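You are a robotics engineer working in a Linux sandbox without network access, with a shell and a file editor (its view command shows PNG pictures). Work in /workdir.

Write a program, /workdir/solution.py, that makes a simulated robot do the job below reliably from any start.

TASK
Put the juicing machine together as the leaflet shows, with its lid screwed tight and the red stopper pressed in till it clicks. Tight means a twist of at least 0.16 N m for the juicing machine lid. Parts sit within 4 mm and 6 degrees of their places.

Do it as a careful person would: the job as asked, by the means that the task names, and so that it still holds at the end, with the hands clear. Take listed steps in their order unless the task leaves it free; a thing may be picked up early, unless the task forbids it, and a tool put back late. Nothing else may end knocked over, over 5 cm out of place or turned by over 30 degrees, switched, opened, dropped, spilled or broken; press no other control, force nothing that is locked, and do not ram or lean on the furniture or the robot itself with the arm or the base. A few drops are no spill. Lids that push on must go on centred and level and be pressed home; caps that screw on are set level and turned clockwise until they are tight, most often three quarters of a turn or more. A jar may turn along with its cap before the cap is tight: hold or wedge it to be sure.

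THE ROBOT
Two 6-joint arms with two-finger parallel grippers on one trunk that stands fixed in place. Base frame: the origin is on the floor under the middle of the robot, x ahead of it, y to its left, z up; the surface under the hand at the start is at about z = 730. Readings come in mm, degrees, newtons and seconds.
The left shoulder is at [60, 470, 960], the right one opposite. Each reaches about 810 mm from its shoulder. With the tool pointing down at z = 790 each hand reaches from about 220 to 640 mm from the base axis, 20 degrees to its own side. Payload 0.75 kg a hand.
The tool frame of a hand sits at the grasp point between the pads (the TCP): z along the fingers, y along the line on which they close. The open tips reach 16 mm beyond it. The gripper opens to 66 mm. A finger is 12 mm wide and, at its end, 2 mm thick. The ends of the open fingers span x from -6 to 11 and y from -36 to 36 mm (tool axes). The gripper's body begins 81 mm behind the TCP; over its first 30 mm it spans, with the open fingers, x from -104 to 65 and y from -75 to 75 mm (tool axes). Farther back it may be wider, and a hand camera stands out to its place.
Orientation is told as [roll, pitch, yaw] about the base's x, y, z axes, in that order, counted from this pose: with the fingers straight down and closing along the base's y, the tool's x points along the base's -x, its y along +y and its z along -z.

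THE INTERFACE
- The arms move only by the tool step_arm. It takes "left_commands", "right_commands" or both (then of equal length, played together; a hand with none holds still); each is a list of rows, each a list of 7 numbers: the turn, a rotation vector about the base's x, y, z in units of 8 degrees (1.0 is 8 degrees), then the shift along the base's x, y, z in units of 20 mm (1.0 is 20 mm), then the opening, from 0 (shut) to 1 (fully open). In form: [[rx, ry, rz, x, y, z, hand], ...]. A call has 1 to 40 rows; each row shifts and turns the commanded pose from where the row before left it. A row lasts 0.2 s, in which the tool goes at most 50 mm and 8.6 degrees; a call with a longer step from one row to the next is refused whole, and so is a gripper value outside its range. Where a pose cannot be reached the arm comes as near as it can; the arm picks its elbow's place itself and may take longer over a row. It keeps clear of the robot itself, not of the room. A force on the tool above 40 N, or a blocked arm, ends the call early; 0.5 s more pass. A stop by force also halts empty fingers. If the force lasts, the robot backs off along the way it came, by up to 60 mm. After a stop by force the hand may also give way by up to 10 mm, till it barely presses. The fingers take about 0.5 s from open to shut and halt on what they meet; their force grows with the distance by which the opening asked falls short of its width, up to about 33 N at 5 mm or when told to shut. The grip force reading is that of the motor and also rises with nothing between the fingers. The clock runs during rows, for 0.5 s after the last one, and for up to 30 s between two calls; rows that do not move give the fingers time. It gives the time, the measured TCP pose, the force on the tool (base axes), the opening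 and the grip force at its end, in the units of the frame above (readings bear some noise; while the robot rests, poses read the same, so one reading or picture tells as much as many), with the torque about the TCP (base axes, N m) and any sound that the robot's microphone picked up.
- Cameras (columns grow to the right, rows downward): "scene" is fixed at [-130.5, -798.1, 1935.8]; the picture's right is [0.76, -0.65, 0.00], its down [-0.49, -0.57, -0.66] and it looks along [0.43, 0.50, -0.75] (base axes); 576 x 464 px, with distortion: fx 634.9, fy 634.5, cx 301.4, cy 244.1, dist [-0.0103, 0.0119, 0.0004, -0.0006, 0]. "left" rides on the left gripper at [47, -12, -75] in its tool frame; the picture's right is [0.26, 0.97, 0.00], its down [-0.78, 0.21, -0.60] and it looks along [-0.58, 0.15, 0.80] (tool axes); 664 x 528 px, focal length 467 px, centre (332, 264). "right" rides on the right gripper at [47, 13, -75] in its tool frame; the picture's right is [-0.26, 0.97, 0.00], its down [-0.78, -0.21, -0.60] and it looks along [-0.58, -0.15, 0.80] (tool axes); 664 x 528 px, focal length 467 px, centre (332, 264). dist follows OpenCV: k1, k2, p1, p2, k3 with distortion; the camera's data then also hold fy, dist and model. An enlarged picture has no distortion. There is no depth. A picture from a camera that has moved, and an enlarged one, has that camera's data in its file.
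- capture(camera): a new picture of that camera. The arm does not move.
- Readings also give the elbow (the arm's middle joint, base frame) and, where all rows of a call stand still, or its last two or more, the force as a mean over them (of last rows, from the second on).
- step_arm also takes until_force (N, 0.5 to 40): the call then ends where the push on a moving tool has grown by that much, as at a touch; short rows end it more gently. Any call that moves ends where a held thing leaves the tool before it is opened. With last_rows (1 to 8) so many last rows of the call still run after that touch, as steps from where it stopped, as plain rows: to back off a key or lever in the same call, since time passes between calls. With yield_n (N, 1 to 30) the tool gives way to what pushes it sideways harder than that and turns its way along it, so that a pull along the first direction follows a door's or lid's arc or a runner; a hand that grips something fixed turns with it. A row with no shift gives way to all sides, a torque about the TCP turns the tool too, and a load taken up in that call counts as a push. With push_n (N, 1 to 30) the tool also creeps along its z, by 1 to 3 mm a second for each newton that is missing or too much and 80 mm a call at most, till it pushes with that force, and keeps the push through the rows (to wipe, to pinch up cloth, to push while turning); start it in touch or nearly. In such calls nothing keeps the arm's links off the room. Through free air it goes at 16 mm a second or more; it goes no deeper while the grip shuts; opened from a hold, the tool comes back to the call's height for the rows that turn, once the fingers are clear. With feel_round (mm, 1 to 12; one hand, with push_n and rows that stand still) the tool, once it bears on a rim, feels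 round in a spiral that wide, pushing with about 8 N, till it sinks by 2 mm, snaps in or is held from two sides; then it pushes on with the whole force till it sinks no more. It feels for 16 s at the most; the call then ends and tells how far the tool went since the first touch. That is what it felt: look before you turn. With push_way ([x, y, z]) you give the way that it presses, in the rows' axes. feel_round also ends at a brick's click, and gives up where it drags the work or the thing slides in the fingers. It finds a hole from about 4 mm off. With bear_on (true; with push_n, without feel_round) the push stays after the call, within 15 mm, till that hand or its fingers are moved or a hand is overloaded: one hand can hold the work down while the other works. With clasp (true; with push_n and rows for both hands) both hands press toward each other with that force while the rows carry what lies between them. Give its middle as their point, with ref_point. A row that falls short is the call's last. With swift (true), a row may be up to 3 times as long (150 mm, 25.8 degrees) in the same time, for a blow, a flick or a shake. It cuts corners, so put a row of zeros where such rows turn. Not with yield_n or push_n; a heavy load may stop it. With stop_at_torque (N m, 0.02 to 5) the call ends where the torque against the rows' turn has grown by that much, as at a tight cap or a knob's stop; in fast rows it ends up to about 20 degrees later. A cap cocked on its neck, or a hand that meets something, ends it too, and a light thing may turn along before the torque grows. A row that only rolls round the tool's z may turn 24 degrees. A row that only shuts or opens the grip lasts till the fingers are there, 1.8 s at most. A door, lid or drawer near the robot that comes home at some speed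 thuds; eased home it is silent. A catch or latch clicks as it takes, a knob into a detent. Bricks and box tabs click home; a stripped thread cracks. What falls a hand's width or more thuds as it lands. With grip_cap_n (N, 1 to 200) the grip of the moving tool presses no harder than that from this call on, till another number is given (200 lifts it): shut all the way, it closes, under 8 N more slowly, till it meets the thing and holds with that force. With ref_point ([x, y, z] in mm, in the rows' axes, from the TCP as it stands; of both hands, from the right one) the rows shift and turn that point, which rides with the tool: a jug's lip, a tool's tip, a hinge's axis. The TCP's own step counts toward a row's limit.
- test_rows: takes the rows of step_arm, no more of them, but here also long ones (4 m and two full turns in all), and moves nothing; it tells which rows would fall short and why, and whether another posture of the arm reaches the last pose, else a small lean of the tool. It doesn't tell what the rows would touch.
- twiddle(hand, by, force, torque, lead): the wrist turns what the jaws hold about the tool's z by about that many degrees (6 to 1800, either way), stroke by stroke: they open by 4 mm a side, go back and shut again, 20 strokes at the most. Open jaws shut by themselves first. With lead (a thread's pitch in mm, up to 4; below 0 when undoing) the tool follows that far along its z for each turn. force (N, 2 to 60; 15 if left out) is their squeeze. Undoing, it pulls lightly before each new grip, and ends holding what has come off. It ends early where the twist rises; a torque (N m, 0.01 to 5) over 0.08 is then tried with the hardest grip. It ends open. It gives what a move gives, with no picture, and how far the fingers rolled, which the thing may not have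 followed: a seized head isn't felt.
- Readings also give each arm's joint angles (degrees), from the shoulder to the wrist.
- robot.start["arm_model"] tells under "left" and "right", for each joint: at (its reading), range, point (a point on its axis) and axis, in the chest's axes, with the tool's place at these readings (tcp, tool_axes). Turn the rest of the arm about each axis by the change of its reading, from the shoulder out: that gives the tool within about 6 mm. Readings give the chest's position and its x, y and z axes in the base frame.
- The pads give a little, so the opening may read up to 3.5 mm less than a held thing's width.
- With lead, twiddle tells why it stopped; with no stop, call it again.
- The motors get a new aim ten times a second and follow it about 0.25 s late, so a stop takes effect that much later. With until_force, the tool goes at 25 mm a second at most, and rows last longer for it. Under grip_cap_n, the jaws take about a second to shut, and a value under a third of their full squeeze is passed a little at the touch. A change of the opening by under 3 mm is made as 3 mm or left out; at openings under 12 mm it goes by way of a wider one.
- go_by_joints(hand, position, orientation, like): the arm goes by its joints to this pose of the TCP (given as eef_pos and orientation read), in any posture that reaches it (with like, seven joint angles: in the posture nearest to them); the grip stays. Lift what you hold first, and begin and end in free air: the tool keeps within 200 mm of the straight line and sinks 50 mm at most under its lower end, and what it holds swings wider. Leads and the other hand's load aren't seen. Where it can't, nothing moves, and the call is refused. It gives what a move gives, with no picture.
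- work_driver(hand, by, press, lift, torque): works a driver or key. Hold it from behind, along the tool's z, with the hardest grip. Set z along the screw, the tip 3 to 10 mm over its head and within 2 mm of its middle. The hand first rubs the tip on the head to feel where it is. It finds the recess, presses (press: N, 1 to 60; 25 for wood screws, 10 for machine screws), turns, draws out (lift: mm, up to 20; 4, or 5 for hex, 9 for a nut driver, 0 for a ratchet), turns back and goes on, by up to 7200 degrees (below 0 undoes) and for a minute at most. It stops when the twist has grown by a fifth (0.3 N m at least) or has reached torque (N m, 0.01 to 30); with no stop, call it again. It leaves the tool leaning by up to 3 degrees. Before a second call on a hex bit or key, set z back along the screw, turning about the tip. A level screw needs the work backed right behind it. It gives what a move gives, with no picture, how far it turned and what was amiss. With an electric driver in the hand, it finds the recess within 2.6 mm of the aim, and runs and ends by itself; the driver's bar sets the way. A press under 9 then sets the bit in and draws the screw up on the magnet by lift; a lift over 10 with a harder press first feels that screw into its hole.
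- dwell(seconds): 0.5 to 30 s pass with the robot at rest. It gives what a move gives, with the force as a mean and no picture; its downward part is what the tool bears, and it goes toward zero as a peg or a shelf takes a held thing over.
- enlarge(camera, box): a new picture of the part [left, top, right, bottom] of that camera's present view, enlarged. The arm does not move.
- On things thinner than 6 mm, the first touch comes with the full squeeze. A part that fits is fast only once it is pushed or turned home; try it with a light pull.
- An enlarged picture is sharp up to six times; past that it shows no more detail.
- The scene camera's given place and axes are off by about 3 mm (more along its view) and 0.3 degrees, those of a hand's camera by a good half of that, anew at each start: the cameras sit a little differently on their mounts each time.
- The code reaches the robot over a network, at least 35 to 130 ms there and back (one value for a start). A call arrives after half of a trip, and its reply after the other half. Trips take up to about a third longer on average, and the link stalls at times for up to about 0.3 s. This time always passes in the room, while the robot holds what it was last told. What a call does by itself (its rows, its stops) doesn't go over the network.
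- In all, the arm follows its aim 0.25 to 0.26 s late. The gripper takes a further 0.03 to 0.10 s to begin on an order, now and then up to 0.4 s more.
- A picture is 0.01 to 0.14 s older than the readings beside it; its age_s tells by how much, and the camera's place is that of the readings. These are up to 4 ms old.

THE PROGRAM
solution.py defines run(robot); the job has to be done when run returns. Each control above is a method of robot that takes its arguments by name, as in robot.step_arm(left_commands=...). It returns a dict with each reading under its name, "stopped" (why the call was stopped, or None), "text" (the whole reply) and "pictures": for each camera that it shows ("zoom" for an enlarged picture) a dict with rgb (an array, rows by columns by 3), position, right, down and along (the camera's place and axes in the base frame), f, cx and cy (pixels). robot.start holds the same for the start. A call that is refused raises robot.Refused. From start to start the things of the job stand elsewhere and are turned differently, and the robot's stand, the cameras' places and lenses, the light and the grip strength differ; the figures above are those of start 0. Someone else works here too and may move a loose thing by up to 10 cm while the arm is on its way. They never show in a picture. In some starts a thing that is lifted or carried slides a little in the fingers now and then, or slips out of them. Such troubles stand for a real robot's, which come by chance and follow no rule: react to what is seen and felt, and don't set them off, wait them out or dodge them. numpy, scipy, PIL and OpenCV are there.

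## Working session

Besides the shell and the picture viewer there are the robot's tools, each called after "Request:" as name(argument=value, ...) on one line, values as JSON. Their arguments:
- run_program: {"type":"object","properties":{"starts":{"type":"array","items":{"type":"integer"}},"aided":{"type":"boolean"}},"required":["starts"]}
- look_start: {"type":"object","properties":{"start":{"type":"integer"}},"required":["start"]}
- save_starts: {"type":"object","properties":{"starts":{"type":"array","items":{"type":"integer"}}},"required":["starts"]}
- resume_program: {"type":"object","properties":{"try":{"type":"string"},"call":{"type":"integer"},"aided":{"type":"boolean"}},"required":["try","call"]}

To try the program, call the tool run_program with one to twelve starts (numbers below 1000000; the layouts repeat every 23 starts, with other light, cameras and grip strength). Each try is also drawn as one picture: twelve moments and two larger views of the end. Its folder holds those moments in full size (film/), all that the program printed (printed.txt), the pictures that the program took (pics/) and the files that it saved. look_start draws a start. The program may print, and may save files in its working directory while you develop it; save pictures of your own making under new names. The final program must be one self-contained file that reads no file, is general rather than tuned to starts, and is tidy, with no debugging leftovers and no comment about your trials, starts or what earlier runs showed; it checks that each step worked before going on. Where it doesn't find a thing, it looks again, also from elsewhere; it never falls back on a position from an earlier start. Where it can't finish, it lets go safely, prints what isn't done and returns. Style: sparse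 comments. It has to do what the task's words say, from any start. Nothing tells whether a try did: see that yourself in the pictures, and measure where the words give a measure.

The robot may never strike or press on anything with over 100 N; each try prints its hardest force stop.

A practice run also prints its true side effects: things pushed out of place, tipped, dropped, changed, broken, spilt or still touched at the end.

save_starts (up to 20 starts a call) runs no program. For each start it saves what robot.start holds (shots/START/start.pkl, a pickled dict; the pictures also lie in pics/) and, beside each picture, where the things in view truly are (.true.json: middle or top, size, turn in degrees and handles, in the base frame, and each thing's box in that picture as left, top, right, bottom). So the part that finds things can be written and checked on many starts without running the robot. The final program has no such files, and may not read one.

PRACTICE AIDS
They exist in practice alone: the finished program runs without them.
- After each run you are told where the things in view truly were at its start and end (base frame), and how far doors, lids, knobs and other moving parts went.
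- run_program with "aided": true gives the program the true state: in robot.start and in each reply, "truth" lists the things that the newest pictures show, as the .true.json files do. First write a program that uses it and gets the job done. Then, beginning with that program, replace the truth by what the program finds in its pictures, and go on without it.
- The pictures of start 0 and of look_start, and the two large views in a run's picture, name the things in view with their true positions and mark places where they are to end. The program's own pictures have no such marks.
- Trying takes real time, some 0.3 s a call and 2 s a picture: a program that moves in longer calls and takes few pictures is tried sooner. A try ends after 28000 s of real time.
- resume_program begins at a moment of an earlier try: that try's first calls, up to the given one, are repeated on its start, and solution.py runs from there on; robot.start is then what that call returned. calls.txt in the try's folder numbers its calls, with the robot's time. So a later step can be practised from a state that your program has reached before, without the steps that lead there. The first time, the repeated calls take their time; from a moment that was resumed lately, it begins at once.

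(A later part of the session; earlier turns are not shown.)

```bash
cd /workdir; ls -R runs | head -50; cat runs/003_start1/calls.txt; cat runs/003_start1/printed.txt; python3 -c "
import pickle
for i in range(23):
    s=pickle.load(open(f'shots/{i}/start.pkl','rb'))
    P=s['pictures']
    print(i,P['scene']['position'],P['scene']['f'],s['left_eef_pos'],s['right_eef_pos'],s['arm_model']['left']['point'][1],s['chest position'],P['left']['f'],P['right']['f'], P['left']['rgb'].shape)
"
```

```text
runs:
003_start1

runs/003_start1:
calls.txt
film
film.png
pics
printed.txt
solution.py

runs/003_start1/film:
00_0s.png
01_0s.png
02_0s.png
03_0s.png
04_0s.png
05_0s.png
06_1s.png
07_1s.png
08_1s.png
09_1s.png
10_1s.png
11_1s.png

runs/003_start1/pics:
000_left.json
000_left.png
000_right.json
000_right.png
000_scene.json
000_scene.png
001_zoom.json
001_zoom.png
002_zoom.json
002_zoom.png
003_zoom.json
003_zoom.png
004_zoom.json
004_zoom.png
005_zoom.json
005_zoom.png
006_zoom.json
006_zoom.png
1 0.1 s enlarge
2 0.2 s enlarge
3 0.3 s enlarge
4 0.4 s enlarge
5 0.6 s enlarge
6 0.8 s enlarge
2.24 times; it has an f, cx and cy of its own
dict_keys(['stopped', 'text', '4.18 times; it has an f, cx and cy of its own', 'pictures']) dict_keys(['zoom'])
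0 [-130.5 -798.1 1935.8] 634.9 [283.9, 51.1, 1040.8] [370.9, -244.3, 1035.7] [60.0, 470.0, 0.0] [-0.1, 0.0, 959.9] 467.0 467.0 (528, 664, 3)
1 [  46.8  498.  1794.4] 454.0 [332.2, 118.2, 1000.7] [316.8, -155.2, 1034.8] [60.0, 470.0, 0.0] [-0.1, -0.0, 960.1] 467.0 467.0 (528, 664, 3)
2 [ 227.3  794.6 1668.4] 470.1 [325.5, 137.3, 1061.1] [353.8, -221.9, 1055.8] [60.0, 470.0, 0.0] [-0.0, -0.1, 959.8] 467.0 467.0 (528, 664, 3)
3 [-558.1 1122.8 1872.2] 634.9 [351.9, 18.4, 999.6] [369.6, -277.5, 1053.5] [60.0, 470.0, 0.0] [0.0, -0.0, 960.0] 467.0 467.0 (528, 664, 3)
4 [ 308.3  907.7 1452.8] 515.8 [273.8, 91.9, 1069.0] [359.1, -211.2, 1040.4] [60.0, 470.0, 0.0] [-0.1, 0.0, 959.9] 467.0 467.0 (528, 664, 3)
5 [-274.9  923.7 2340.9] 634.9 [327.0, 133.1, 1000.9] [308.0, -173.5, 1063.5] [60.0, 470.0, 0.0] [-0.1, -0.1, 960.0] 467.0 467.0 (528, 664, 3)
6 [ 161.1 -901.8 1565.7] 476.6 [351.6, 18.1, 999.4] [341.8, -302.8, 1060.9] [60.0, 470.0, 0.0] [0.0, 0.1, 959.9] 467.0 467.0 (528, 664, 3)
7 [ 168.2 -616.1 1746.8] 473.7 [334.2, 112.6, 1044.8] [368.7, -194.6, 1001.3] [60.0, 470.0, 0.0] [-0.1, 0.2, 960.2] 467.0 467.0 (528, 664, 3)
8 [ -44.3  634.7 2057.8] 634.9 [346.0, 64.0, 1000.1] [337.1, -246.9, 1036.2] [60.0, 470.0, 0.0] [-0.1, -0.1, 959.9] 467.0 467.0 (528, 664, 3)
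9 [ 285.5  711.2 1627. ] 467.4 [284.9, 45.8, 1058.9] [278.8, -217.3, 1125.6] [60.0, 470.0, 0.0] [-0.1, 0.0, 960.0] 467.0 467.0 (528, 664, 3)
10 [-331.   735.3 1736.6] 634.9 [350.9, 30.4, 999.1] [453.6, -363.3, 1022.0] [60.0, 470.0, 0.0] [0.0, 0.1, 960.1] 467.0 467.0 (528, 664, 3)
11 [ 354.   906.1 1542.2] 537.0 [274.6, 89.8, 1078.9] [362.2, -207.6, 1034.5] [60.0, 470.0, 0.0] [-0.1, 0.1, 960.2] 467.0 467.0 (528, 664, 3)
12 [-239.4 -856.3 2289.5] 634.9 [340.4, 91.2, 999.6] [348.2, -230.8, 1053.7] [60.0, 470.0, 0.0] [0.0, 0.1, 960.1] 467.0 467.0 (528, 664, 3)
13 [ 182.3 1134.1 1591. ] 634.9 [348.6, 46.7, 999.7] [423.2, -319.1, 1048.9] [60.0, 470.0, 0.0] [0.1, 0.1, 960.0] 467.0 467.0 (528, 664, 3)
14 [-324.6  721.8 1809.9] 634.9 [350.9, 29.0, 999.1] [418.8, -263.4, 1035.6] [60.0, 470.0, 0.0] [-0.0, 0.0, 960.0] 467.0 467.0 (528, 664, 3)
15 [ 411.3  842.2 1494.9] 535.1 [348.6, 50.1, 1027.9] [352.7, -308.8, 1119.5] [60.0, 470.0, 0.0] [0.1, -0.0, 960.0] 467.0 467.0 (528, 664, 3)
16 [ 152.9 1177.2 1720.5] 634.9 [271.4, 99.3, 1068.5] [378.1, -175.6, 1000.8] [60.0, 470.0, 0.0] [-0.0, -0.1, 960.0] 467.0 467.0 (528, 664, 3)
17 [ 208.3  666.1 1570.8] 479.2 [286.3, 30.7, 1036.3] [351.6, -321.8, 1117.8] [60.0, 470.0, 0.0] [-0.2, 0.1, 960.0] 467.0 467.0 (528, 664, 3)
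18 [ 151.3 -557.5 1691. ] 495.0 [343.9, 75.6, 999.8] [316.0, -157.2, 1049.4] [60.0, 470.0, 0.0] [-0.0, -0.0, 960.1] 467.0 467.0 (528, 664, 3)
19 [-253.7 -838.  1786.2] 634.9 [280.9, 64.8, 1068.2] [327.7, -259.8, 1108.7] [60.0, 470.0, 0.0] [-0.1, -0.2, 960.0] 467.0 467.0 (528, 664, 3)
20 [ 156.2 -557.4 1747.3] 421.4 [349.8, 38.3, 999.4] [344.5, -299.7, 1032.7] [60.0, 470.0, 0.0] [-0.1, 0.1, 960.1] 467.0 467.0 (528, 664, 3)
21 [ 161.   579.2 1798. ] 485.1 [345.8, 67.5, 999.6] [402.5, -306.0, 1030.7] [60.0, 470.0, 0.0] [0.0, 0.1, 959.9] 467.0 467.0 (528, 664, 3)
22 [  41.7  505.6 1743.4] 447.0 [347.1, 61.7, 999.9] [322.5, -266.1, 1116.6] [60.0, 470.0, 0.0] [0.1, -0.1, 959.9] 467.0 467.0 (528, 664, 3)
```

View /workdir/runs/003_start1/pics/001_zoom.png

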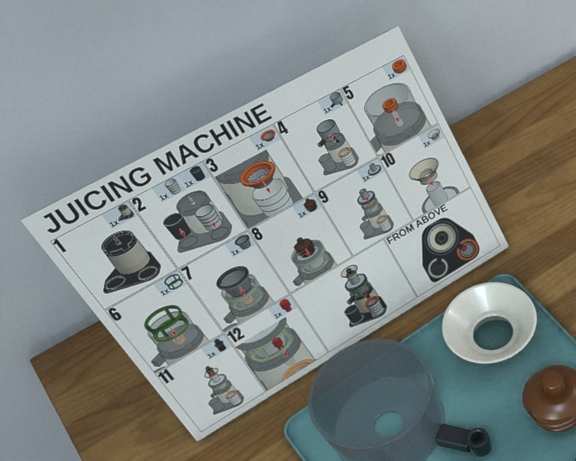

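View /workdir/runs/003_start1/film.png

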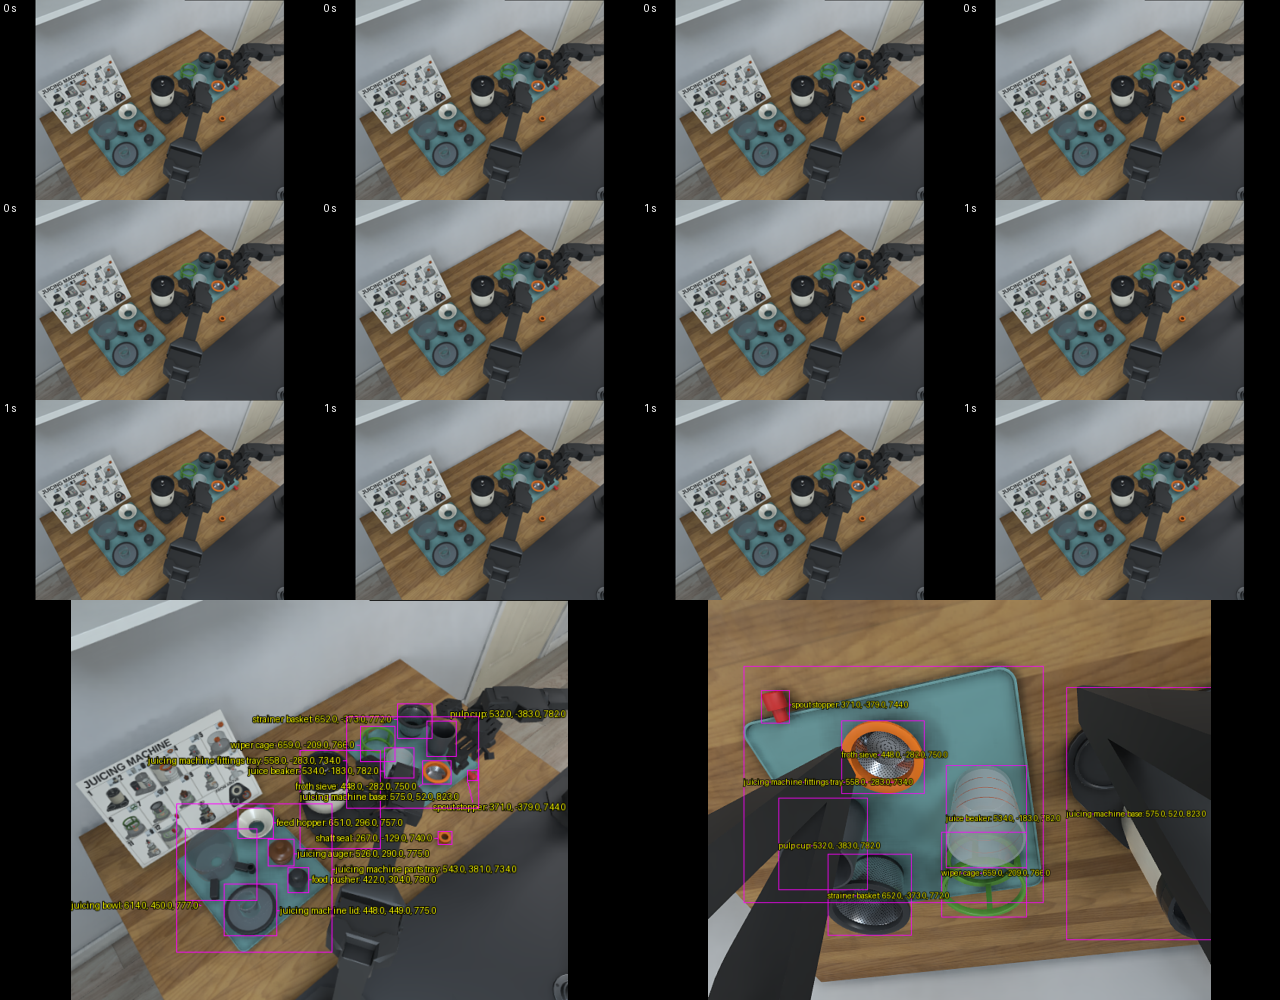

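```bash
cd /workdir; cat > solution.py <<'E'
import numpy as np, cv2
from scipy.spatial.transform import Rotation as Rot
R0=np.diag([-1.,1,-1])
def pose(r,h):
    return np.array(r[h+'_eef_pos']), Rot.from_euler('xyz',r[h+'_orientation'],degrees=True).as_matrix()@R0
def run(robot):
    s=robot.start
    p,R=pose(s,'left')
    def go(p0,R0_,p1,R1):
        rv=Rot.from_matrix(R1@R0_.T).as_rotvec(degrees=True); d=p1-p0
        n=int(max(1,np.ceil(np.linalg.norm(rv)/6),np.ceil(np.linalg.norm(d)/30)))
        r=robot.step_arm(left_commands=[list(rv/8/n)+list(d/20/n)+[1.0]]*n)
        print(r['text']); print(list(r.keys()), list(r['pictures'].keys()))
        return r
    p1=np.array([480,300,1080.]);R1=Rot.from_euler('xyz',[0,-15,0],degrees=True).as_matrix()@R0
    r=go(p,R,p1,R1)
    p2=np.array([560,300,1000.])
    r=go(p1,R1,p2,R1)
    r=robot.capture(camera='left')
    print(r['text'])
    for y in (0,130,260):
        for x in (0,160,330):
            robot.enlarge(camera='left',box=[x,y,x+330,y+262])
E
```

```text
(no output)
```

Request:
run_program(starts=[0])

```text
start 0: the program ran to its end; ended at 5 s after 12 calls; force stops 0; side effects: none; picture: runs/004_start0/film.png
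truly, at the start (base frame, mm): juicing machine base middle [484.0, -5.0, 823.0], turned -84.0 degrees; pulp cup middle [399.0, -449.0, 782.0], turned 63.0 degrees; juice beaker middle [476.0, -228.0, 782.0], turned -90.0 degrees; froth sieve middle [392.0, -329.0, 750.0], turned -90.0 degrees; juicing bowl middle [564.0, 390.0, 777.0], turned -87.0 degrees; shaft seal middle [484.0, -332.0, 744.0], turned -49.0 degrees; wiper cage middle [601.0, -253.0, 766.0], turned -90.0 degrees; strainer basket middle [602.0, -403.0, 772.0], turned -90.0 degrees; juicing auger middle [477.0, 229.0, 775.0], turned -87.0 degrees; feed hopper middle [602.0, 236.0, 757.0], turned -87.0 degrees; food pusher middle [359.0, 240.0, 780.0], turned 98.0 degrees; juicing machine lid middle [398.0, 388.0, 775.0], turned -87.0 degrees; spout stopper middle [255.0, -331.0, 741.0], turned -58.0 degrees; juicing machine fittings tray middle [502.0, -328.0, 734.0], turned -90.0 degrees
truly, at the end (base frame, mm): juicing machine base middle [484.0, -5.0, 823.0], turned -84.0 degrees; pulp cup middle [399.0, -449.0, 782.0], turned 63.0 degrees; juice beaker middle [476.0, -228.0, 782.0], turned -90.0 degrees; froth sieve middle [392.0, -329.0, 750.0], turned -90.0 degrees; juicing bowl middle [564.0, 390.0, 777.0], turned -87.0 degrees; shaft seal middle [484.0, -332.0, 744.0], turned -49.0 degrees; wiper cage middle [601.0, -253.0, 766.0], turned -90.0 degrees; strainer basket middle [602.0, -403.0, 772.0], turned -90.0 degrees; juicing auger middle [477.0, 229.0, 775.0], turned -87.0 degrees; feed hopper middle [602.0, 236.0, 757.0], turned -87.0 degrees; food pusher middle [359.0, 240.0, 780.0], turned 98.0 degrees; juicing machine lid middle [398.0, 388.0, 775.0], turned -87.0 degrees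; spout stopper middle [255.0, -331.0, 741.0], turned -58.0 degrees; juicing machine parts tray middle [494.0, 320.0, 734.0], turned -87.0 degrees; juicing machine leaflet middle [806.0, 305.0, 863.0], turned -91.0 degrees; juicing machine fittings tray middle [502.0, -328.0, 734.0], turned -90.0 degrees
time: 2.8
left_eef_pos: [478.1, 300.5, 1076.1]
left_orientation: [-0.2, -13.4, 0.0]
left_force: [-0.7, 0.2, -1.4]
left_ft_torque: [0.05, 0.08, 0.01]
left_finger_gap: 66.0
left_grasp_force: 0.2
left_joint angles: [24.4, 9.7, 0.0, 75.6, -5.3, 82.4, 24.5]
left_elbow: [159.9, 425.0, 1245.9]
right_eef_pos: [370.9, -244.3, 1035.6]
right_orientation: [-0.4, 0.7, 0.2]
right_force: [0.6, 0.9, 0.1]
right_ft_torque: [0.0, 0.07, -0.01]
right_finger_gap: 66.0
right_grasp_force: 0.1
right_joint angles: [35.9, 5.5, 0.0, 87.9, 0.1, 87.5, 35.7]
right_elbow: [131.0, -418.1, 1253.0]
left joints allow a turn about the tool's z of: [200.0, -150.0]
chest position: [-0.1, 0.0, 959.9]
chest axes: [[1.0, 0.0, 0.0], [0.0, 1.0, 0.0], [0.0, 0.0, 1.0]]
['stopped', 'text', 'time', 'left_eef_pos', 'left_orientation', 'left_force', 'left_ft_torque', 'left_finger_gap', 'left_grasp_force', 'left_joint angles', 'left_elbow', 'right_eef_pos', 'right_orientation', 'right_force', 'right_ft_torque', 'right_finger_gap', 'right_grasp_force', 'right_joint angles', 'right_elbow', "left joints allow a turn about the tool's z of", 'chest position', 'chest axes', 'pictures'] []
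time: 4.4
left_eef_pos: [555.3, 300.0, 1000.4]
left_orientation: [-0.4, -14.4, -0.1]
left_force: [-3.1, 1.1, -0.9]
left_ft_torque: [0.05, 0.05, 0.01]
left_finger_gap: 66.0
left_grasp_force: 0.0
left_joint angles: [20.7, 24.1, 0.0, 68.8, -4.8, 73.5, 21.3]
left_elbow: [226.0, 407.0, 1209.0]
right_eef_pos: [370.9, -244.3, 1035.5]
right_orientation: [-0.4, 0.7, 0.2]
right_force: [-0.3, 0.6, 0.3]
right_ft_torque: [0.01, 0.03, 0.02]
right_finger_gap: 66.0
right_grasp_force: 0.1
right_joint angles: [35.9, 5.5, 0.0, 88.0, 0.1, 87.5, 35.7]
right_elbow: [131.0, -418.1, 1253.0]
left joints allow a turn about the tool's z of: [190.0, -150.0]
chest position: [-0.1, 0.0, 959.9]
chest axes: [[1.0, 0.0, 0.0], [0.0, 1.0, 0.0], [0.0, 0.0, 1.0]]
['stopped', 'text', 'time', 'left_eef_pos', 'left_orientation', 'left_force', 'left_ft_torque', 'left_finger_gap', 'left_grasp_force', 'left_joint angles', 'left_elbow', 'right_eef_pos', 'right_orientation', 'right_force', 'right_ft_torque', 'right_finger_gap', 'right_grasp_force', 'right_joint angles', 'right_elbow', "left joints allow a turn about the tool's z of", 'chest position', 'chest axes', 'pictures'] []
taken
```

```bash
cd /workdir; ls runs/004_start0/pics; cat > mont.py <<'E'
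import sys
from PIL import Image
def mont(files,out,cols=3,scale=1.0,rot=0):
    ims=[Image.open(f).convert('RGB') for f in files]
    if rot: ims=[i.rotate(rot,expand=True) for i in ims]
    w=int(max(i.size[0] for i in ims)*scale);h=int(max(i.size[1] for i in ims)*scale)
    rows=(len(ims)+cols-1)//cols
    W=Image.new('RGB',(w*cols,h*rows))
    for j,im in enumerate(ims):
        W.paste(im.resize((int(im.size[0]*scale),int(im.size[1]*scale)),Image.LANCZOS),((j%cols)*w,(j//cols)*h))
    W.save(out)
if __name__=='__main__':
    mont(sys.argv[4:],sys.argv[1],int(sys.argv[2]),float(sys.argv[3]))
E
python3 -c "
from mont import mont
import glob
f=sorted(glob.glob('runs/004_start0/pics/*zoom.png'))[::-1]
mont(f,'/tmp/a.png',3,1,180)"
```

```text
000_left.json
000_left.png
000_right.json
000_right.png
000_scene.json
000_scene.png
003_left.json
003_left.png
004_zoom.json
004_zoom.png
005_zoom.json
005_zoom.png
006_zoom.json
006_zoom.png
007_zoom.json
007_zoom.png
008_zoom.json
008_zoom.png
009_zoom.json
009_zoom.png
010_zoom.json
010_zoom.png
012_zoom.json
012_zoom.png
013_zoom.json
013_zoom.png
```

View /tmp/a.png

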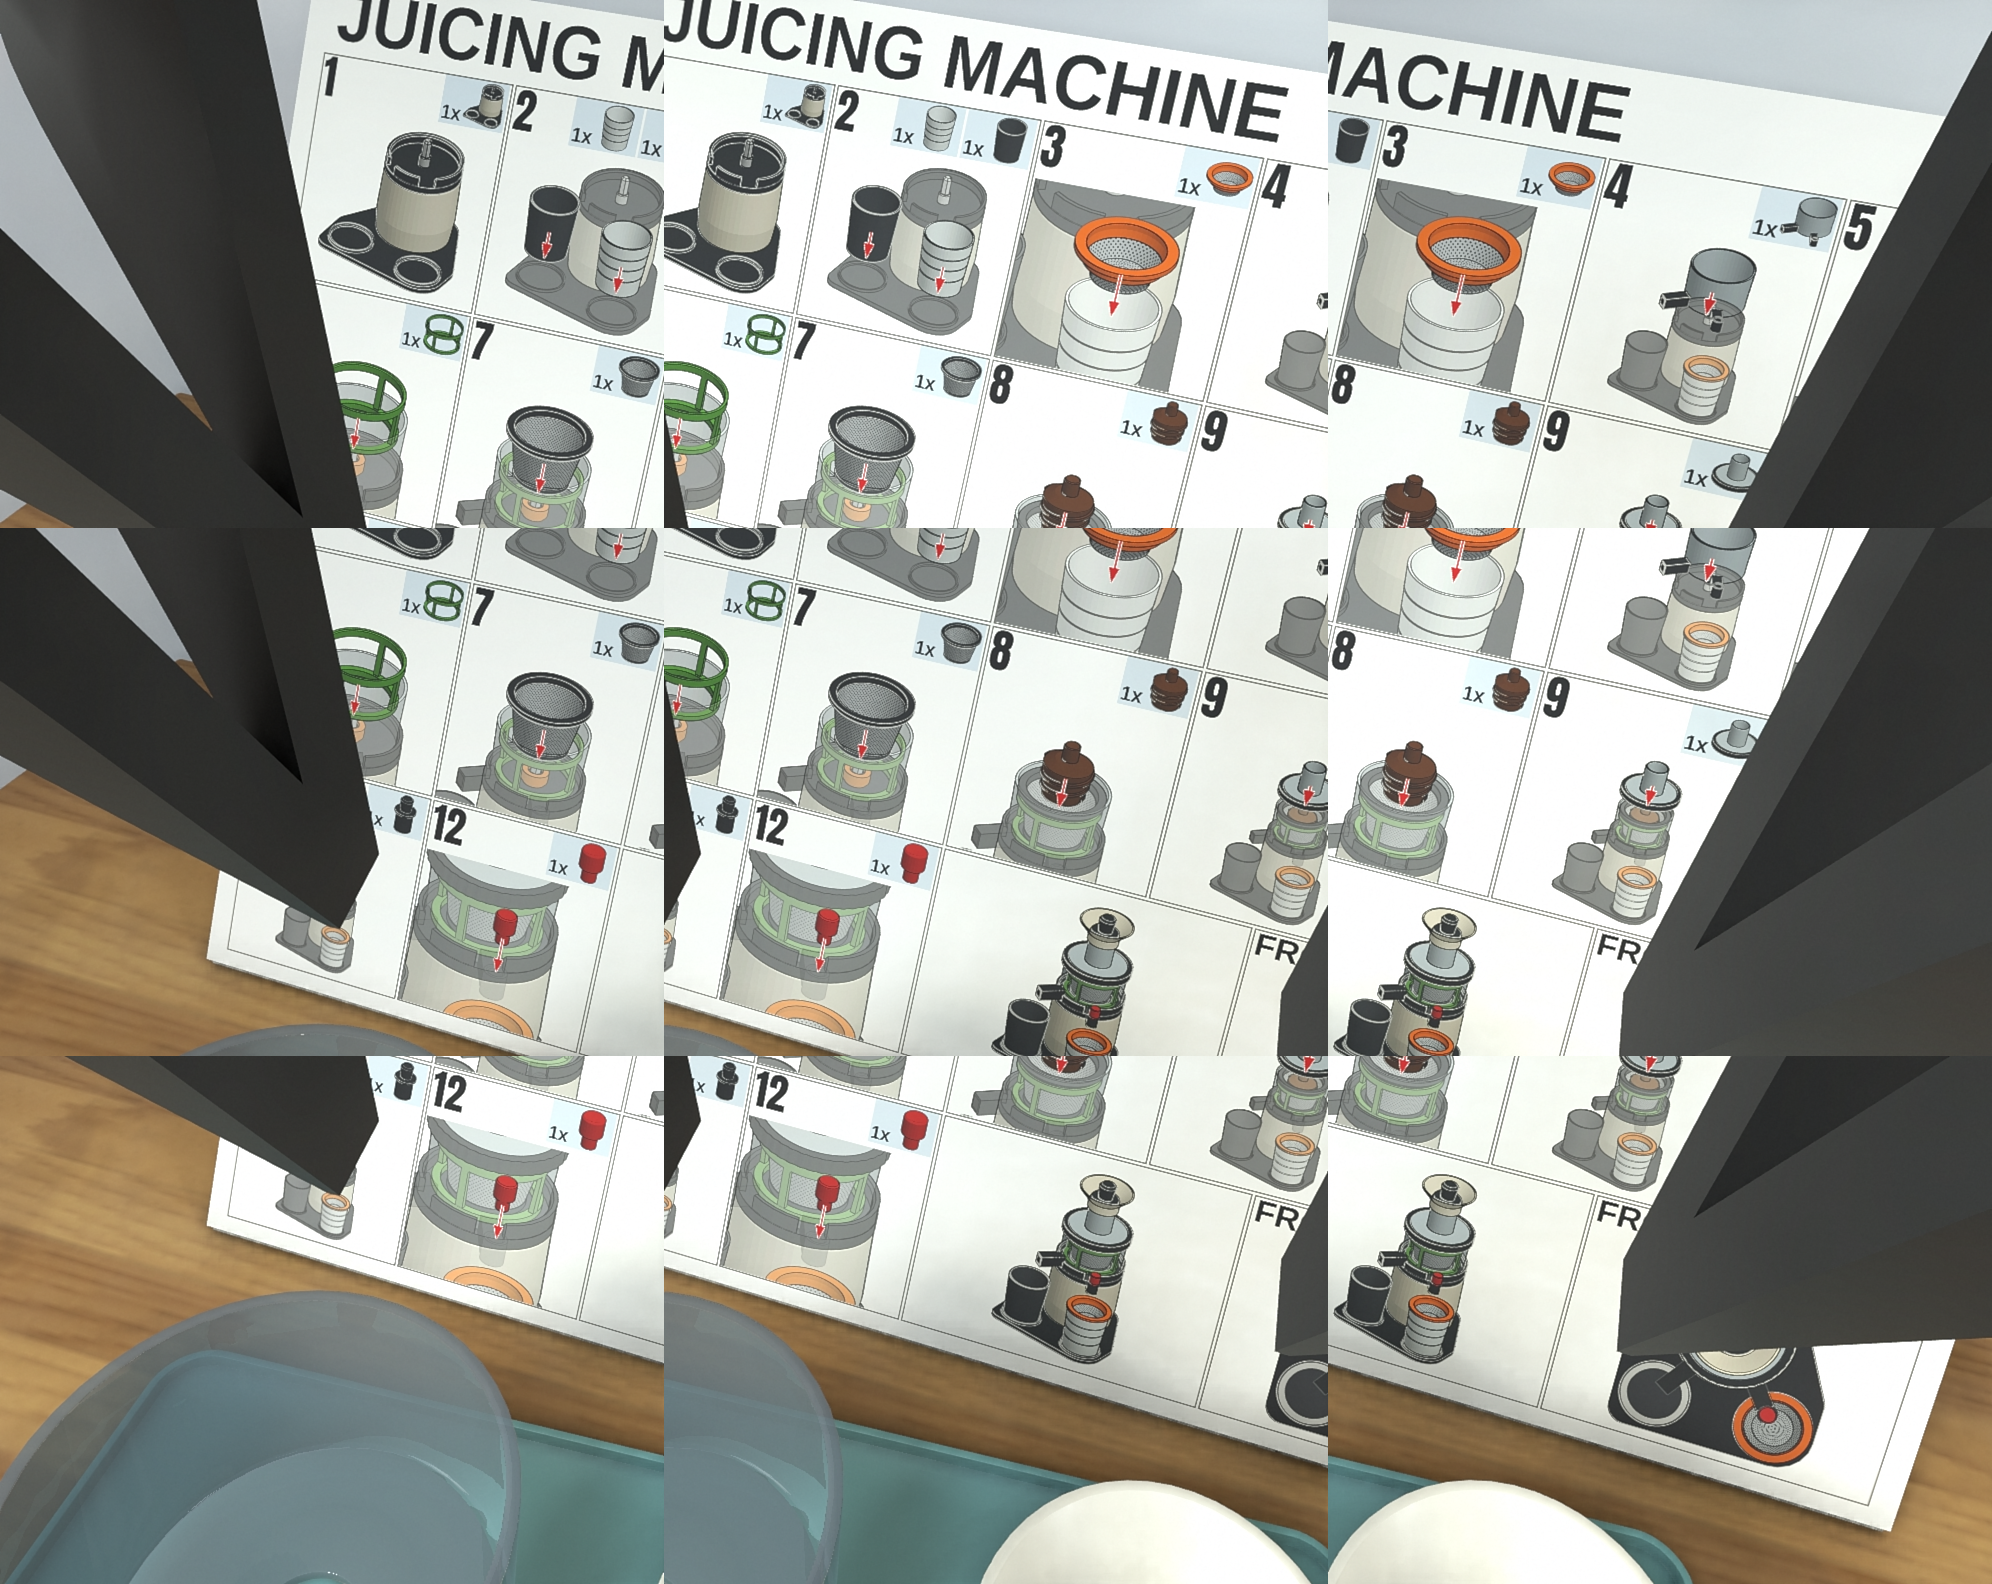

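Request:
look_start(start=11)

```text
time: 0.0
left_eef_pos: [274.6, 89.8, 1078.9]
left_orientation: [0.7, 0.4, -0.3]
left_force: [0.3, 0.3, 0.4]
left_ft_torque: [0.02, 0.04, 0.01]
left_finger_gap: 65.9
left_grasp_force: 0.1
left_joint angles: [60.6, 16.7, 0.0, 64.0, 0.0, 100.1, 60.2]
left_elbow: [130.9, 345.0, 1230.1]
right_eef_pos: [362.2, -207.6, 1034.5]
right_orientation: [-0.7, 0.7, 0.2]
right_force: [-0.4, 0.1, -0.6]
right_ft_torque: [-0.04, 0.03, -0.03]
right_finger_gap: 65.9
right_grasp_force: 0.0
right_joint angles: [41.0, 8.6, 0.0, 83.9, 0.0, 88.4, 40.7]
right_elbow: [138.0, -402.0, 1248.1]
chest position: [-0.1, 0.1, 960.2]
chest axes: [[1.0, 0.0, 0.0], [0.0, 1.0, 0.0], [0.0, 0.0, 1.0]]
pictures: runs/005_start11/pics/000_scene.png, runs/005_start11/pics/000_right.png, runs/005_start11/pics/000_left.png
```

```bash
cd /workdir; cat > solution.py <<'E'
import numpy as np, cv2, json, os, sys, time
def run(robot):
    s=robot.start
    print(s.keys())
    print(s['truth'])
    r=robot.capture(camera='scene')
    print(r.keys(), r['truth'])
    r=robot.capture(camera='left')
    print(r.keys(), r['truth'])
    r=robot.dwell(seconds=0.5)
    print(r.keys())
    print(os.getcwd(), sys.version, [m for m in dir(robot) if not m.startswith('_')])
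    for b in ([250,130,400,290],[170,260,380,450],[260,90,430,220]):
        robot.enlarge(camera='scene',box=b)
E
```

```text
(no output)
```

Request:
run_program(starts=[11], aided=true)

```text
start 11: the program ran to its end; ended at 1 s after 6 calls; force stops 0; side effects: none; picture: runs/006_start11/film.png
truly, at the start (base frame, mm): juicing machine base middle [508.0, 33.0, 823.0], turned -90.0 degrees; pulp cup middle [435.0, -379.0, 782.0], turned -100.0 degrees; juice beaker middle [520.0, -165.0, 782.0], turned -90.0 degrees; froth sieve middle [435.0, -265.0, 750.0], turned -90.0 degrees; juicing bowl middle [619.0, 430.0, 777.0], turned -90.0 degrees; shaft seal middle [420.0, -155.0, 744.0], turned -90.0 degrees; wiper cage middle [645.0, -190.0, 766.0], turned -90.0 degrees; strainer basket middle [647.0, -380.0, 772.0], turned -28.0 degrees; juicing auger middle [523.0, 275.0, 775.0], turned -90.0 degrees; feed hopper middle [648.0, 275.0, 757.0], turned -90.0 degrees; food pusher middle [257.0, 220.0, 775.0], turned -54.0 degrees; juicing machine lid middle [453.0, 438.0, 775.0], turned -90.0 degrees; spout stopper middle [260.0, -190.0, 741.0], turned -121.0 degrees; juicing machine fittings tray middle [545.0, -265.0, 734.0], turned -90.0 degrees
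truly, at the end (base frame, mm): juicing machine base middle [508.0, 33.0, 823.0], turned -90.0 degrees; pulp cup middle [435.0, -379.0, 782.0], turned -100.0 degrees; juice beaker middle [520.0, -165.0, 782.0], turned -90.0 degrees; froth sieve middle [435.0, -265.0, 750.0], turned -90.0 degrees; juicing bowl middle [619.0, 430.0, 777.0], turned -90.0 degrees; shaft seal middle [420.0, -155.0, 744.0], turned -90.0 degrees; wiper cage middle [645.0, -190.0, 766.0], turned -90.0 degrees; strainer basket middle [647.0, -380.0, 772.0], turned -28.0 degrees; juicing auger middle [523.0, 275.0, 775.0], turned -90.0 degrees; feed hopper middle [648.0, 275.0, 757.0], turned -90.0 degrees; food pusher middle [257.0, 220.0, 775.0], turned -54.0 degrees; juicing machine lid middle [453.0, 438.0, 775.0], turned -90.0 degrees; spout stopper middle [260.0, -190.0, 741.0], turned -121.0 degrees; juicing machine fittings tray middle [545.0, -265.0, 734.0], turned -90.0 degrees
3.0], 'size': [244.0, 231.0, 186.0], 'yaw': -90.0, 'tilt': 0, 'foot_top_z': [730.0, 916.0]}, {'name': 'pulp cup', 'centre': [435.0, -379.0, 782.0], 'size': [86.0, 86.0, 95.0], 'yaw': -100.0, 'tilt': 0, 'foot_top_z': [735.0, 830.0]}, {'name': 'juice beaker', 'centre': [520.0, -165.0, 782.0], 'size': [86.0, 86.0, 95.0], 'yaw': -90.0, 'tilt': 0, 'foot_top_z': [735.0, 830.0]}, {'name': 'froth sieve', 'centre': [435.0, -265.0, 750.0], 'size': [92.0, 92.0, 31.0], 'yaw': -90.0, 'tilt': 0, 'foot_top_z': [735.0, 766.0]}, {'name': 'juicing bowl', 'centre': [619.0, 430.0, 777.0], 'size': [149.0, 168.0, 85.0], 'yaw': -90.0, 'tilt': 0, 'foot_top_z': [735.0, 820.0]}, {'name': 'shaft seal', 'centre': [420.0, -155.0, 744.0], 'size': [38.0, 38.0, 19.0], 'yaw': -90.0, 'tilt': 0, 'foot_top_z': [735.0, 754.0]}, {'name': 'wiper cage',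 'centre': [645.0, -190.0, 766.0], 'size': [116.0, 116.0, 62.0], 'yaw': -90.0, 'tilt': 0, 'foot_top_z': [735.0, 797.0]}, {'name': 'strainer basket', 'centre': [647.0, -380.0, 772.0], 'size': [119.0, 119.0, 74.0], 'yaw': -28.0, 'tilt': 0, 'foot_top_z': [735.0, 809.0]}, {'name': 'juicing auger', 'centre': [523.0, 275.0, 775.0], 'size': [76.0, 76.0, 80.0], 'yaw': -90.0, 'tilt': 0, 'foot_top_z': [735.0, 815.0]}, {'name': 'feed hopper', 'centre': [648.0, 275.0, 757.0], 'size': [110.0, 110.0, 44.0], 'yaw': -90.0, 'tilt': 0, 'foot_top_z': [735.0, 779.0]}, {'name': 'food pusher', 'centre': [257.0, 220.0, 775.0], 'size': [56.0, 56.0, 90.0], 'yaw': -54.0, 'tilt': 0, 'foot_top_z': [730.0, 820.0]}, {'name': 'juicing machine lid', 'centre': [453.0, 438.0, 775.0], 'size': [141.0, 141.0, 81.0], 'yaw': -90.0, 'tilt': 0, 'foot_top_z': [735.0, 816.0]}, {'name': 'spout stopper', 'centre': [260.0, -190.0, 741.0], 'size': [22.0, 22.0, 32.0], 'yaw': -121.0, 'tilt': 90, 'foot_top_z': [730.0, 752.0]}, {'name': 'juicing machine fittings tray', 'centre': [545.0, -265.0, 734.0], 'size': [320.0, 350.0, 9.0], 'yaw': -90.0, 'tilt': 0, 'foot_top_z': [730.0, 739.0]}]
dict_keys(['stopped', 'text', 'time', 'left_eef_pos', 'left_orientation', 'left_force', 'left_mean force', 'left_ft_torque', 'left_finger_gap', 'left_grasp_force', 'left_joint angles', 'left_elbow', 'right_eef_pos', 'right_orientation', 'right_force', 'right_mean force', 'right_ft_torque', 'right_finger_gap', 'right_grasp_force', 'right_joint angles', 'right_elbow', 'chest position', 'chest axes', 'truth', 'pictures'])
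/workdir/runs/006_start11 3.13.15 (main, Aug  5 2026, 12:25:43) [GCC 15.3.0] ['Refused', 'start']
```

```bash
cd /workdir; python3 mont.py /tmp/a.png 3 1 runs/005_start11/pics/000_scene.png runs/005_start11/pics/000_right.png runs/005_start11/pics/000_left.png runs/006_start11/pics/*zoom.png; head -c 1500 runs/006_start11/printed.txt
```

```text
dict_keys(['stopped', 'text', 'time', 'left_eef_pos', 'left_orientation', 'left_force', 'left_ft_torque', 'left_finger_gap', 'left_grasp_force', 'left_joint angles', 'left_elbow', 'right_eef_pos', 'right_orientation', 'right_force', 'right_ft_torque', 'right_finger_gap', 'right_grasp_force', 'right_joint angles', 'right_elbow', 'chest position', 'chest axes', 'truth', 'pictures', 'arm_model'])
[{'name': 'juicing machine base', 'centre': [508.0, 33.0, 823.0], 'size': [244.0, 231.0, 186.0], 'yaw': -90.0, 'tilt': 0, 'foot_top_z': [730.0, 916.0]}, {'name': 'pulp cup', 'centre': [435.0, -379.0, 782.0], 'size': [86.0, 86.0, 95.0], 'yaw': -100.0, 'tilt': 0, 'foot_top_z': [735.0, 830.0]}, {'name': 'juice beaker', 'centre': [520.0, -165.0, 782.0], 'size': [86.0, 86.0, 95.0], 'yaw': -90.0, 'tilt': 0, 'foot_top_z': [735.0, 830.0]}, {'name': 'froth sieve', 'centre': [435.0, -265.0, 750.0], 'size': [92.0, 92.0, 31.0], 'yaw': -90.0, 'tilt': 0, 'foot_top_z': [735.0, 766.0]}, {'name': 'juicing bowl', 'centre': [619.0, 430.0, 777.0], 'size': [149.0, 168.0, 85.0], 'yaw': -90.0, 'tilt': 0, 'foot_top_z': [735.0, 820.0]}, {'name': 'shaft seal', 'centre': [420.0, -155.0, 744.0], 'size': [38.0, 38.0, 19.0], 'yaw': -90.0, 'tilt': 0, 'foot_top_z': [735.0, 754.0]}, {'name': 'wiper cage', 'centre': [645.0, -190.0, 766.0], 'size': [116.0, 116.0, 62.0], 'yaw': -90.0, 'tilt': 0, 'foot_top_z': [735.0, 797.0]}, {'name': 'strainer basket', 'centre': [647.0, -380.0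, 772.0], 'size': [119.0, 119.0, 74.0], 'yaw'
```

View /tmp/a.png

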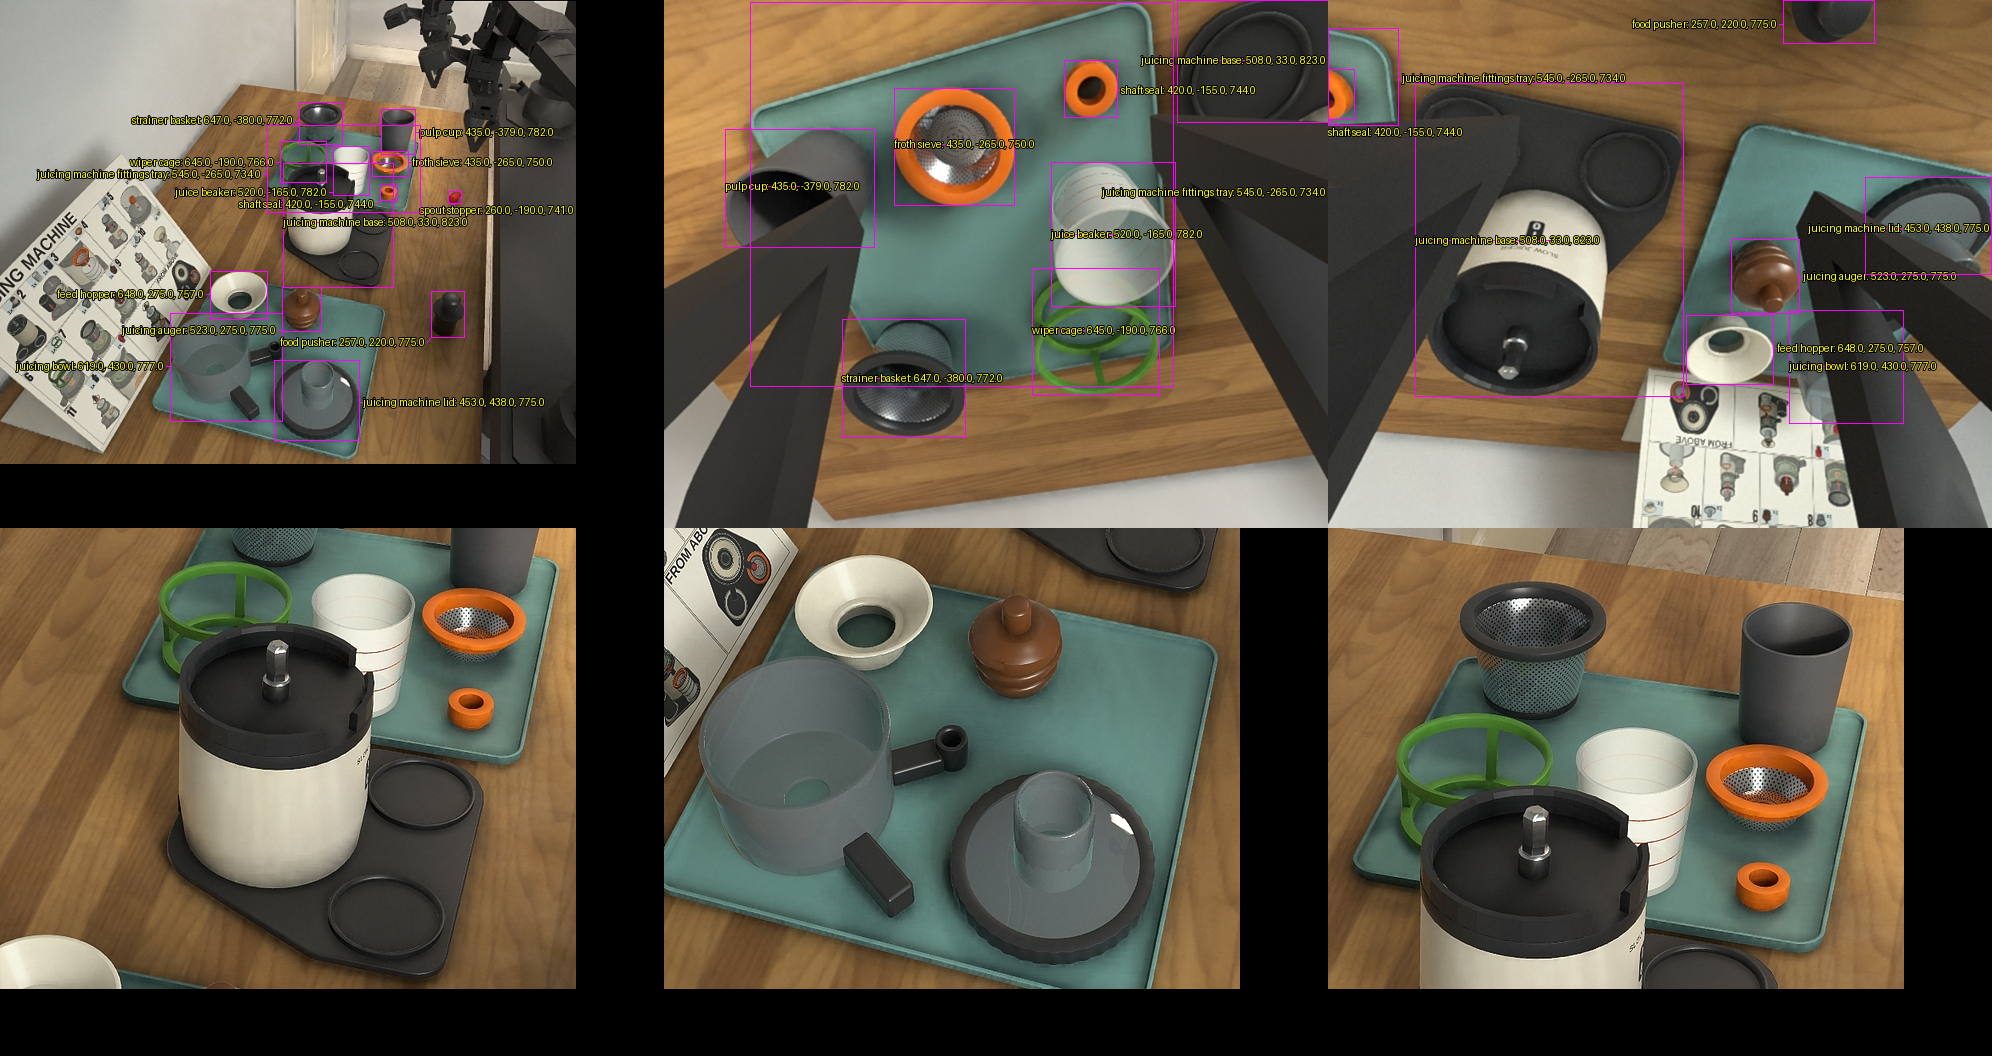

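```bash
mkdir -p /workdir/dev; cd /workdir; cat > dev/x0.py <<'E'
"""throw-away helpers for exploration"""
import numpy as np, cv2, pickle, json, time
from scipy.spatial.transform import Rotation as Rot
np.set_printoptions(precision=2,suppress=True,linewidth=160)
R0=np.diag([-1.,1,-1])
SH={'left':np.array([60,470,960.]),'right':np.array([60,-470,960.])}
def Rz(a): return Rot.from_euler('z',a,degrees=True).as_matrix()
def Ry(a): return Rot.from_euler('y',a,degrees=True).as_matrix()
def Rx(a): return Rot.from_euler('x',a,degrees=True).as_matrix()
def ori(head,lean=0,roll=0): return Rz(head)@Ry(-lean)@Rz(roll)@R0
def pose(r,h):
    return np.array(r[h+'_eef_pos']), Rot.from_euler('xyz',r[h+'_orientation'],degrees=True).as_matrix()@R0
def project(c,X):
    d=np.asarray(X,float)-c['position']
    z=d@c['along']
    return np.stack([c['cx']+c['f']*(d@c['right'])/z,c['cy']+c['f']*(d@c['down'])/z],-1)
class Bot:
    def __init__(s,robot):
        s.robot=robot; s.r=dict(robot.start); s.grip={'left':1.,'right':1.}; s.log=[]; s.n=0
        s.truth={t['name']:t for t in robot.start.get('truth',[])}
    def upd(s,r):
        for k,v in r.items(): s.r[k]=v
        for t in r.get('truth',[]): s.truth[t['name']]=t
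        return r
    def pose(s,h): return pose(s.r,h)
    def step(s,h,d,rv=(0,0,0),grip=None,v=30,w=6,rest=0,**kw):
        if grip is not None: s.grip[h]=grip
        d=np.array(d,float);rv=np.array(rv,float)
        n=int(max(1,np.ceil(np.linalg.norm(rv)/w),np.ceil(np.linalg.norm(d)/v)))
        rows=[list(rv/8/n)+list(d/20/n)+[s.grip[h]]]*n+[[0]*6+[s.grip[h]]]*rest
        for i in range(0,len(rows),40):
            r=s.upd(s.robot.step_arm(**{h+'_commands':rows[i:i+40]},**kw))
            if r['stopped']: print('STOP',r['stopped']); break
        return r
    def go(s,h,p,R=None,it=1,**kw):
        for i in range(it):
            p0,R0_=s.pose(h)
            if R is None: R=R0_
            r=s.step(h,np.array(p)-p0,Rot.from_matrix(R@R0_.T).as_rotvec(degrees=True),**kw)
            if r['stopped']: break
        return r
    def err(s,h,p,R):
        p0,R0_=s.pose(h); return p0-np.array(p),Rot.from_matrix(R0_@R.T).as_rotvec(degrees=True)
    def keep(s,tag,cam,pic):
        s.n+=1
        d={k:v for k,v in pic.items() if k!='rgb'}
        d.update(tag=tag,cam=cam,file='k%03d_%s.png'%(s.n,tag),r={k:v for k,v in s.r.items() if k not in('pictures','text','truth')},truth=dict(s.truth))
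        cv2.imwrite(d['file'],pic['rgb'][...,::-1]); s.log.append(d)
        pickle.dump(s.log,open('log.pkl','wb'))
        return pic
    def cap(s,cam,tag=''):
        r=s.upd(s.robot.capture(camera=cam)); return s.keep(tag or cam,cam,r['pictures'][cam])
    def zoom(s,cam,box,tag='zoom'):
        r=s.upd(s.robot.enlarge(camera=cam,box=[int(b) for b in box])); return s.keep(tag,cam,r['pictures']['zoom'])
    def zoom_at(s,cam,pic,X,size,tag='zoom'):
        H,W=pic['rgb'].shape[:2]
        u=project(pic,X); z=(np.array(X)-pic['position'])@pic['along']
        hh=max(size*pic['f']/z/2,H/12); hw=hh*W/H
        u=np.clip(u,[hw,hh],[W-hw,H-hh])
        return s.zoom(cam,[u[0]-hw,u[1]-hh,u[0]+hw,u[1]+hh],tag)
E
cat > solution.py <<'E'
import sys; sys.path.insert(0,'/workdir/dev')
from x0 import *
def run(robot):
    b=Bot(robot); t0=time.time()
    for h,sg in (('left',1),('right',-1)):
        p=[170,sg*190,1020]; R=ori(-sg*60)
        for i in range(4):
            b.go(h,p,R); print(h,*b.err(h,p,R))
    print(time.time()-t0)
    pic=b.cap('scene')
    b.zoom('scene',[0,0,576,464],'full')
    for n,t in list(b.truth.items()):
        if 'leaflet' in n: continue
        b.zoom_at('scene',pic,t['centre'],np.linalg.norm(t['size'])*0.85,n.replace(' ','_'))
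    print(time.time()-t0)
E
```

```text
(no output)
```

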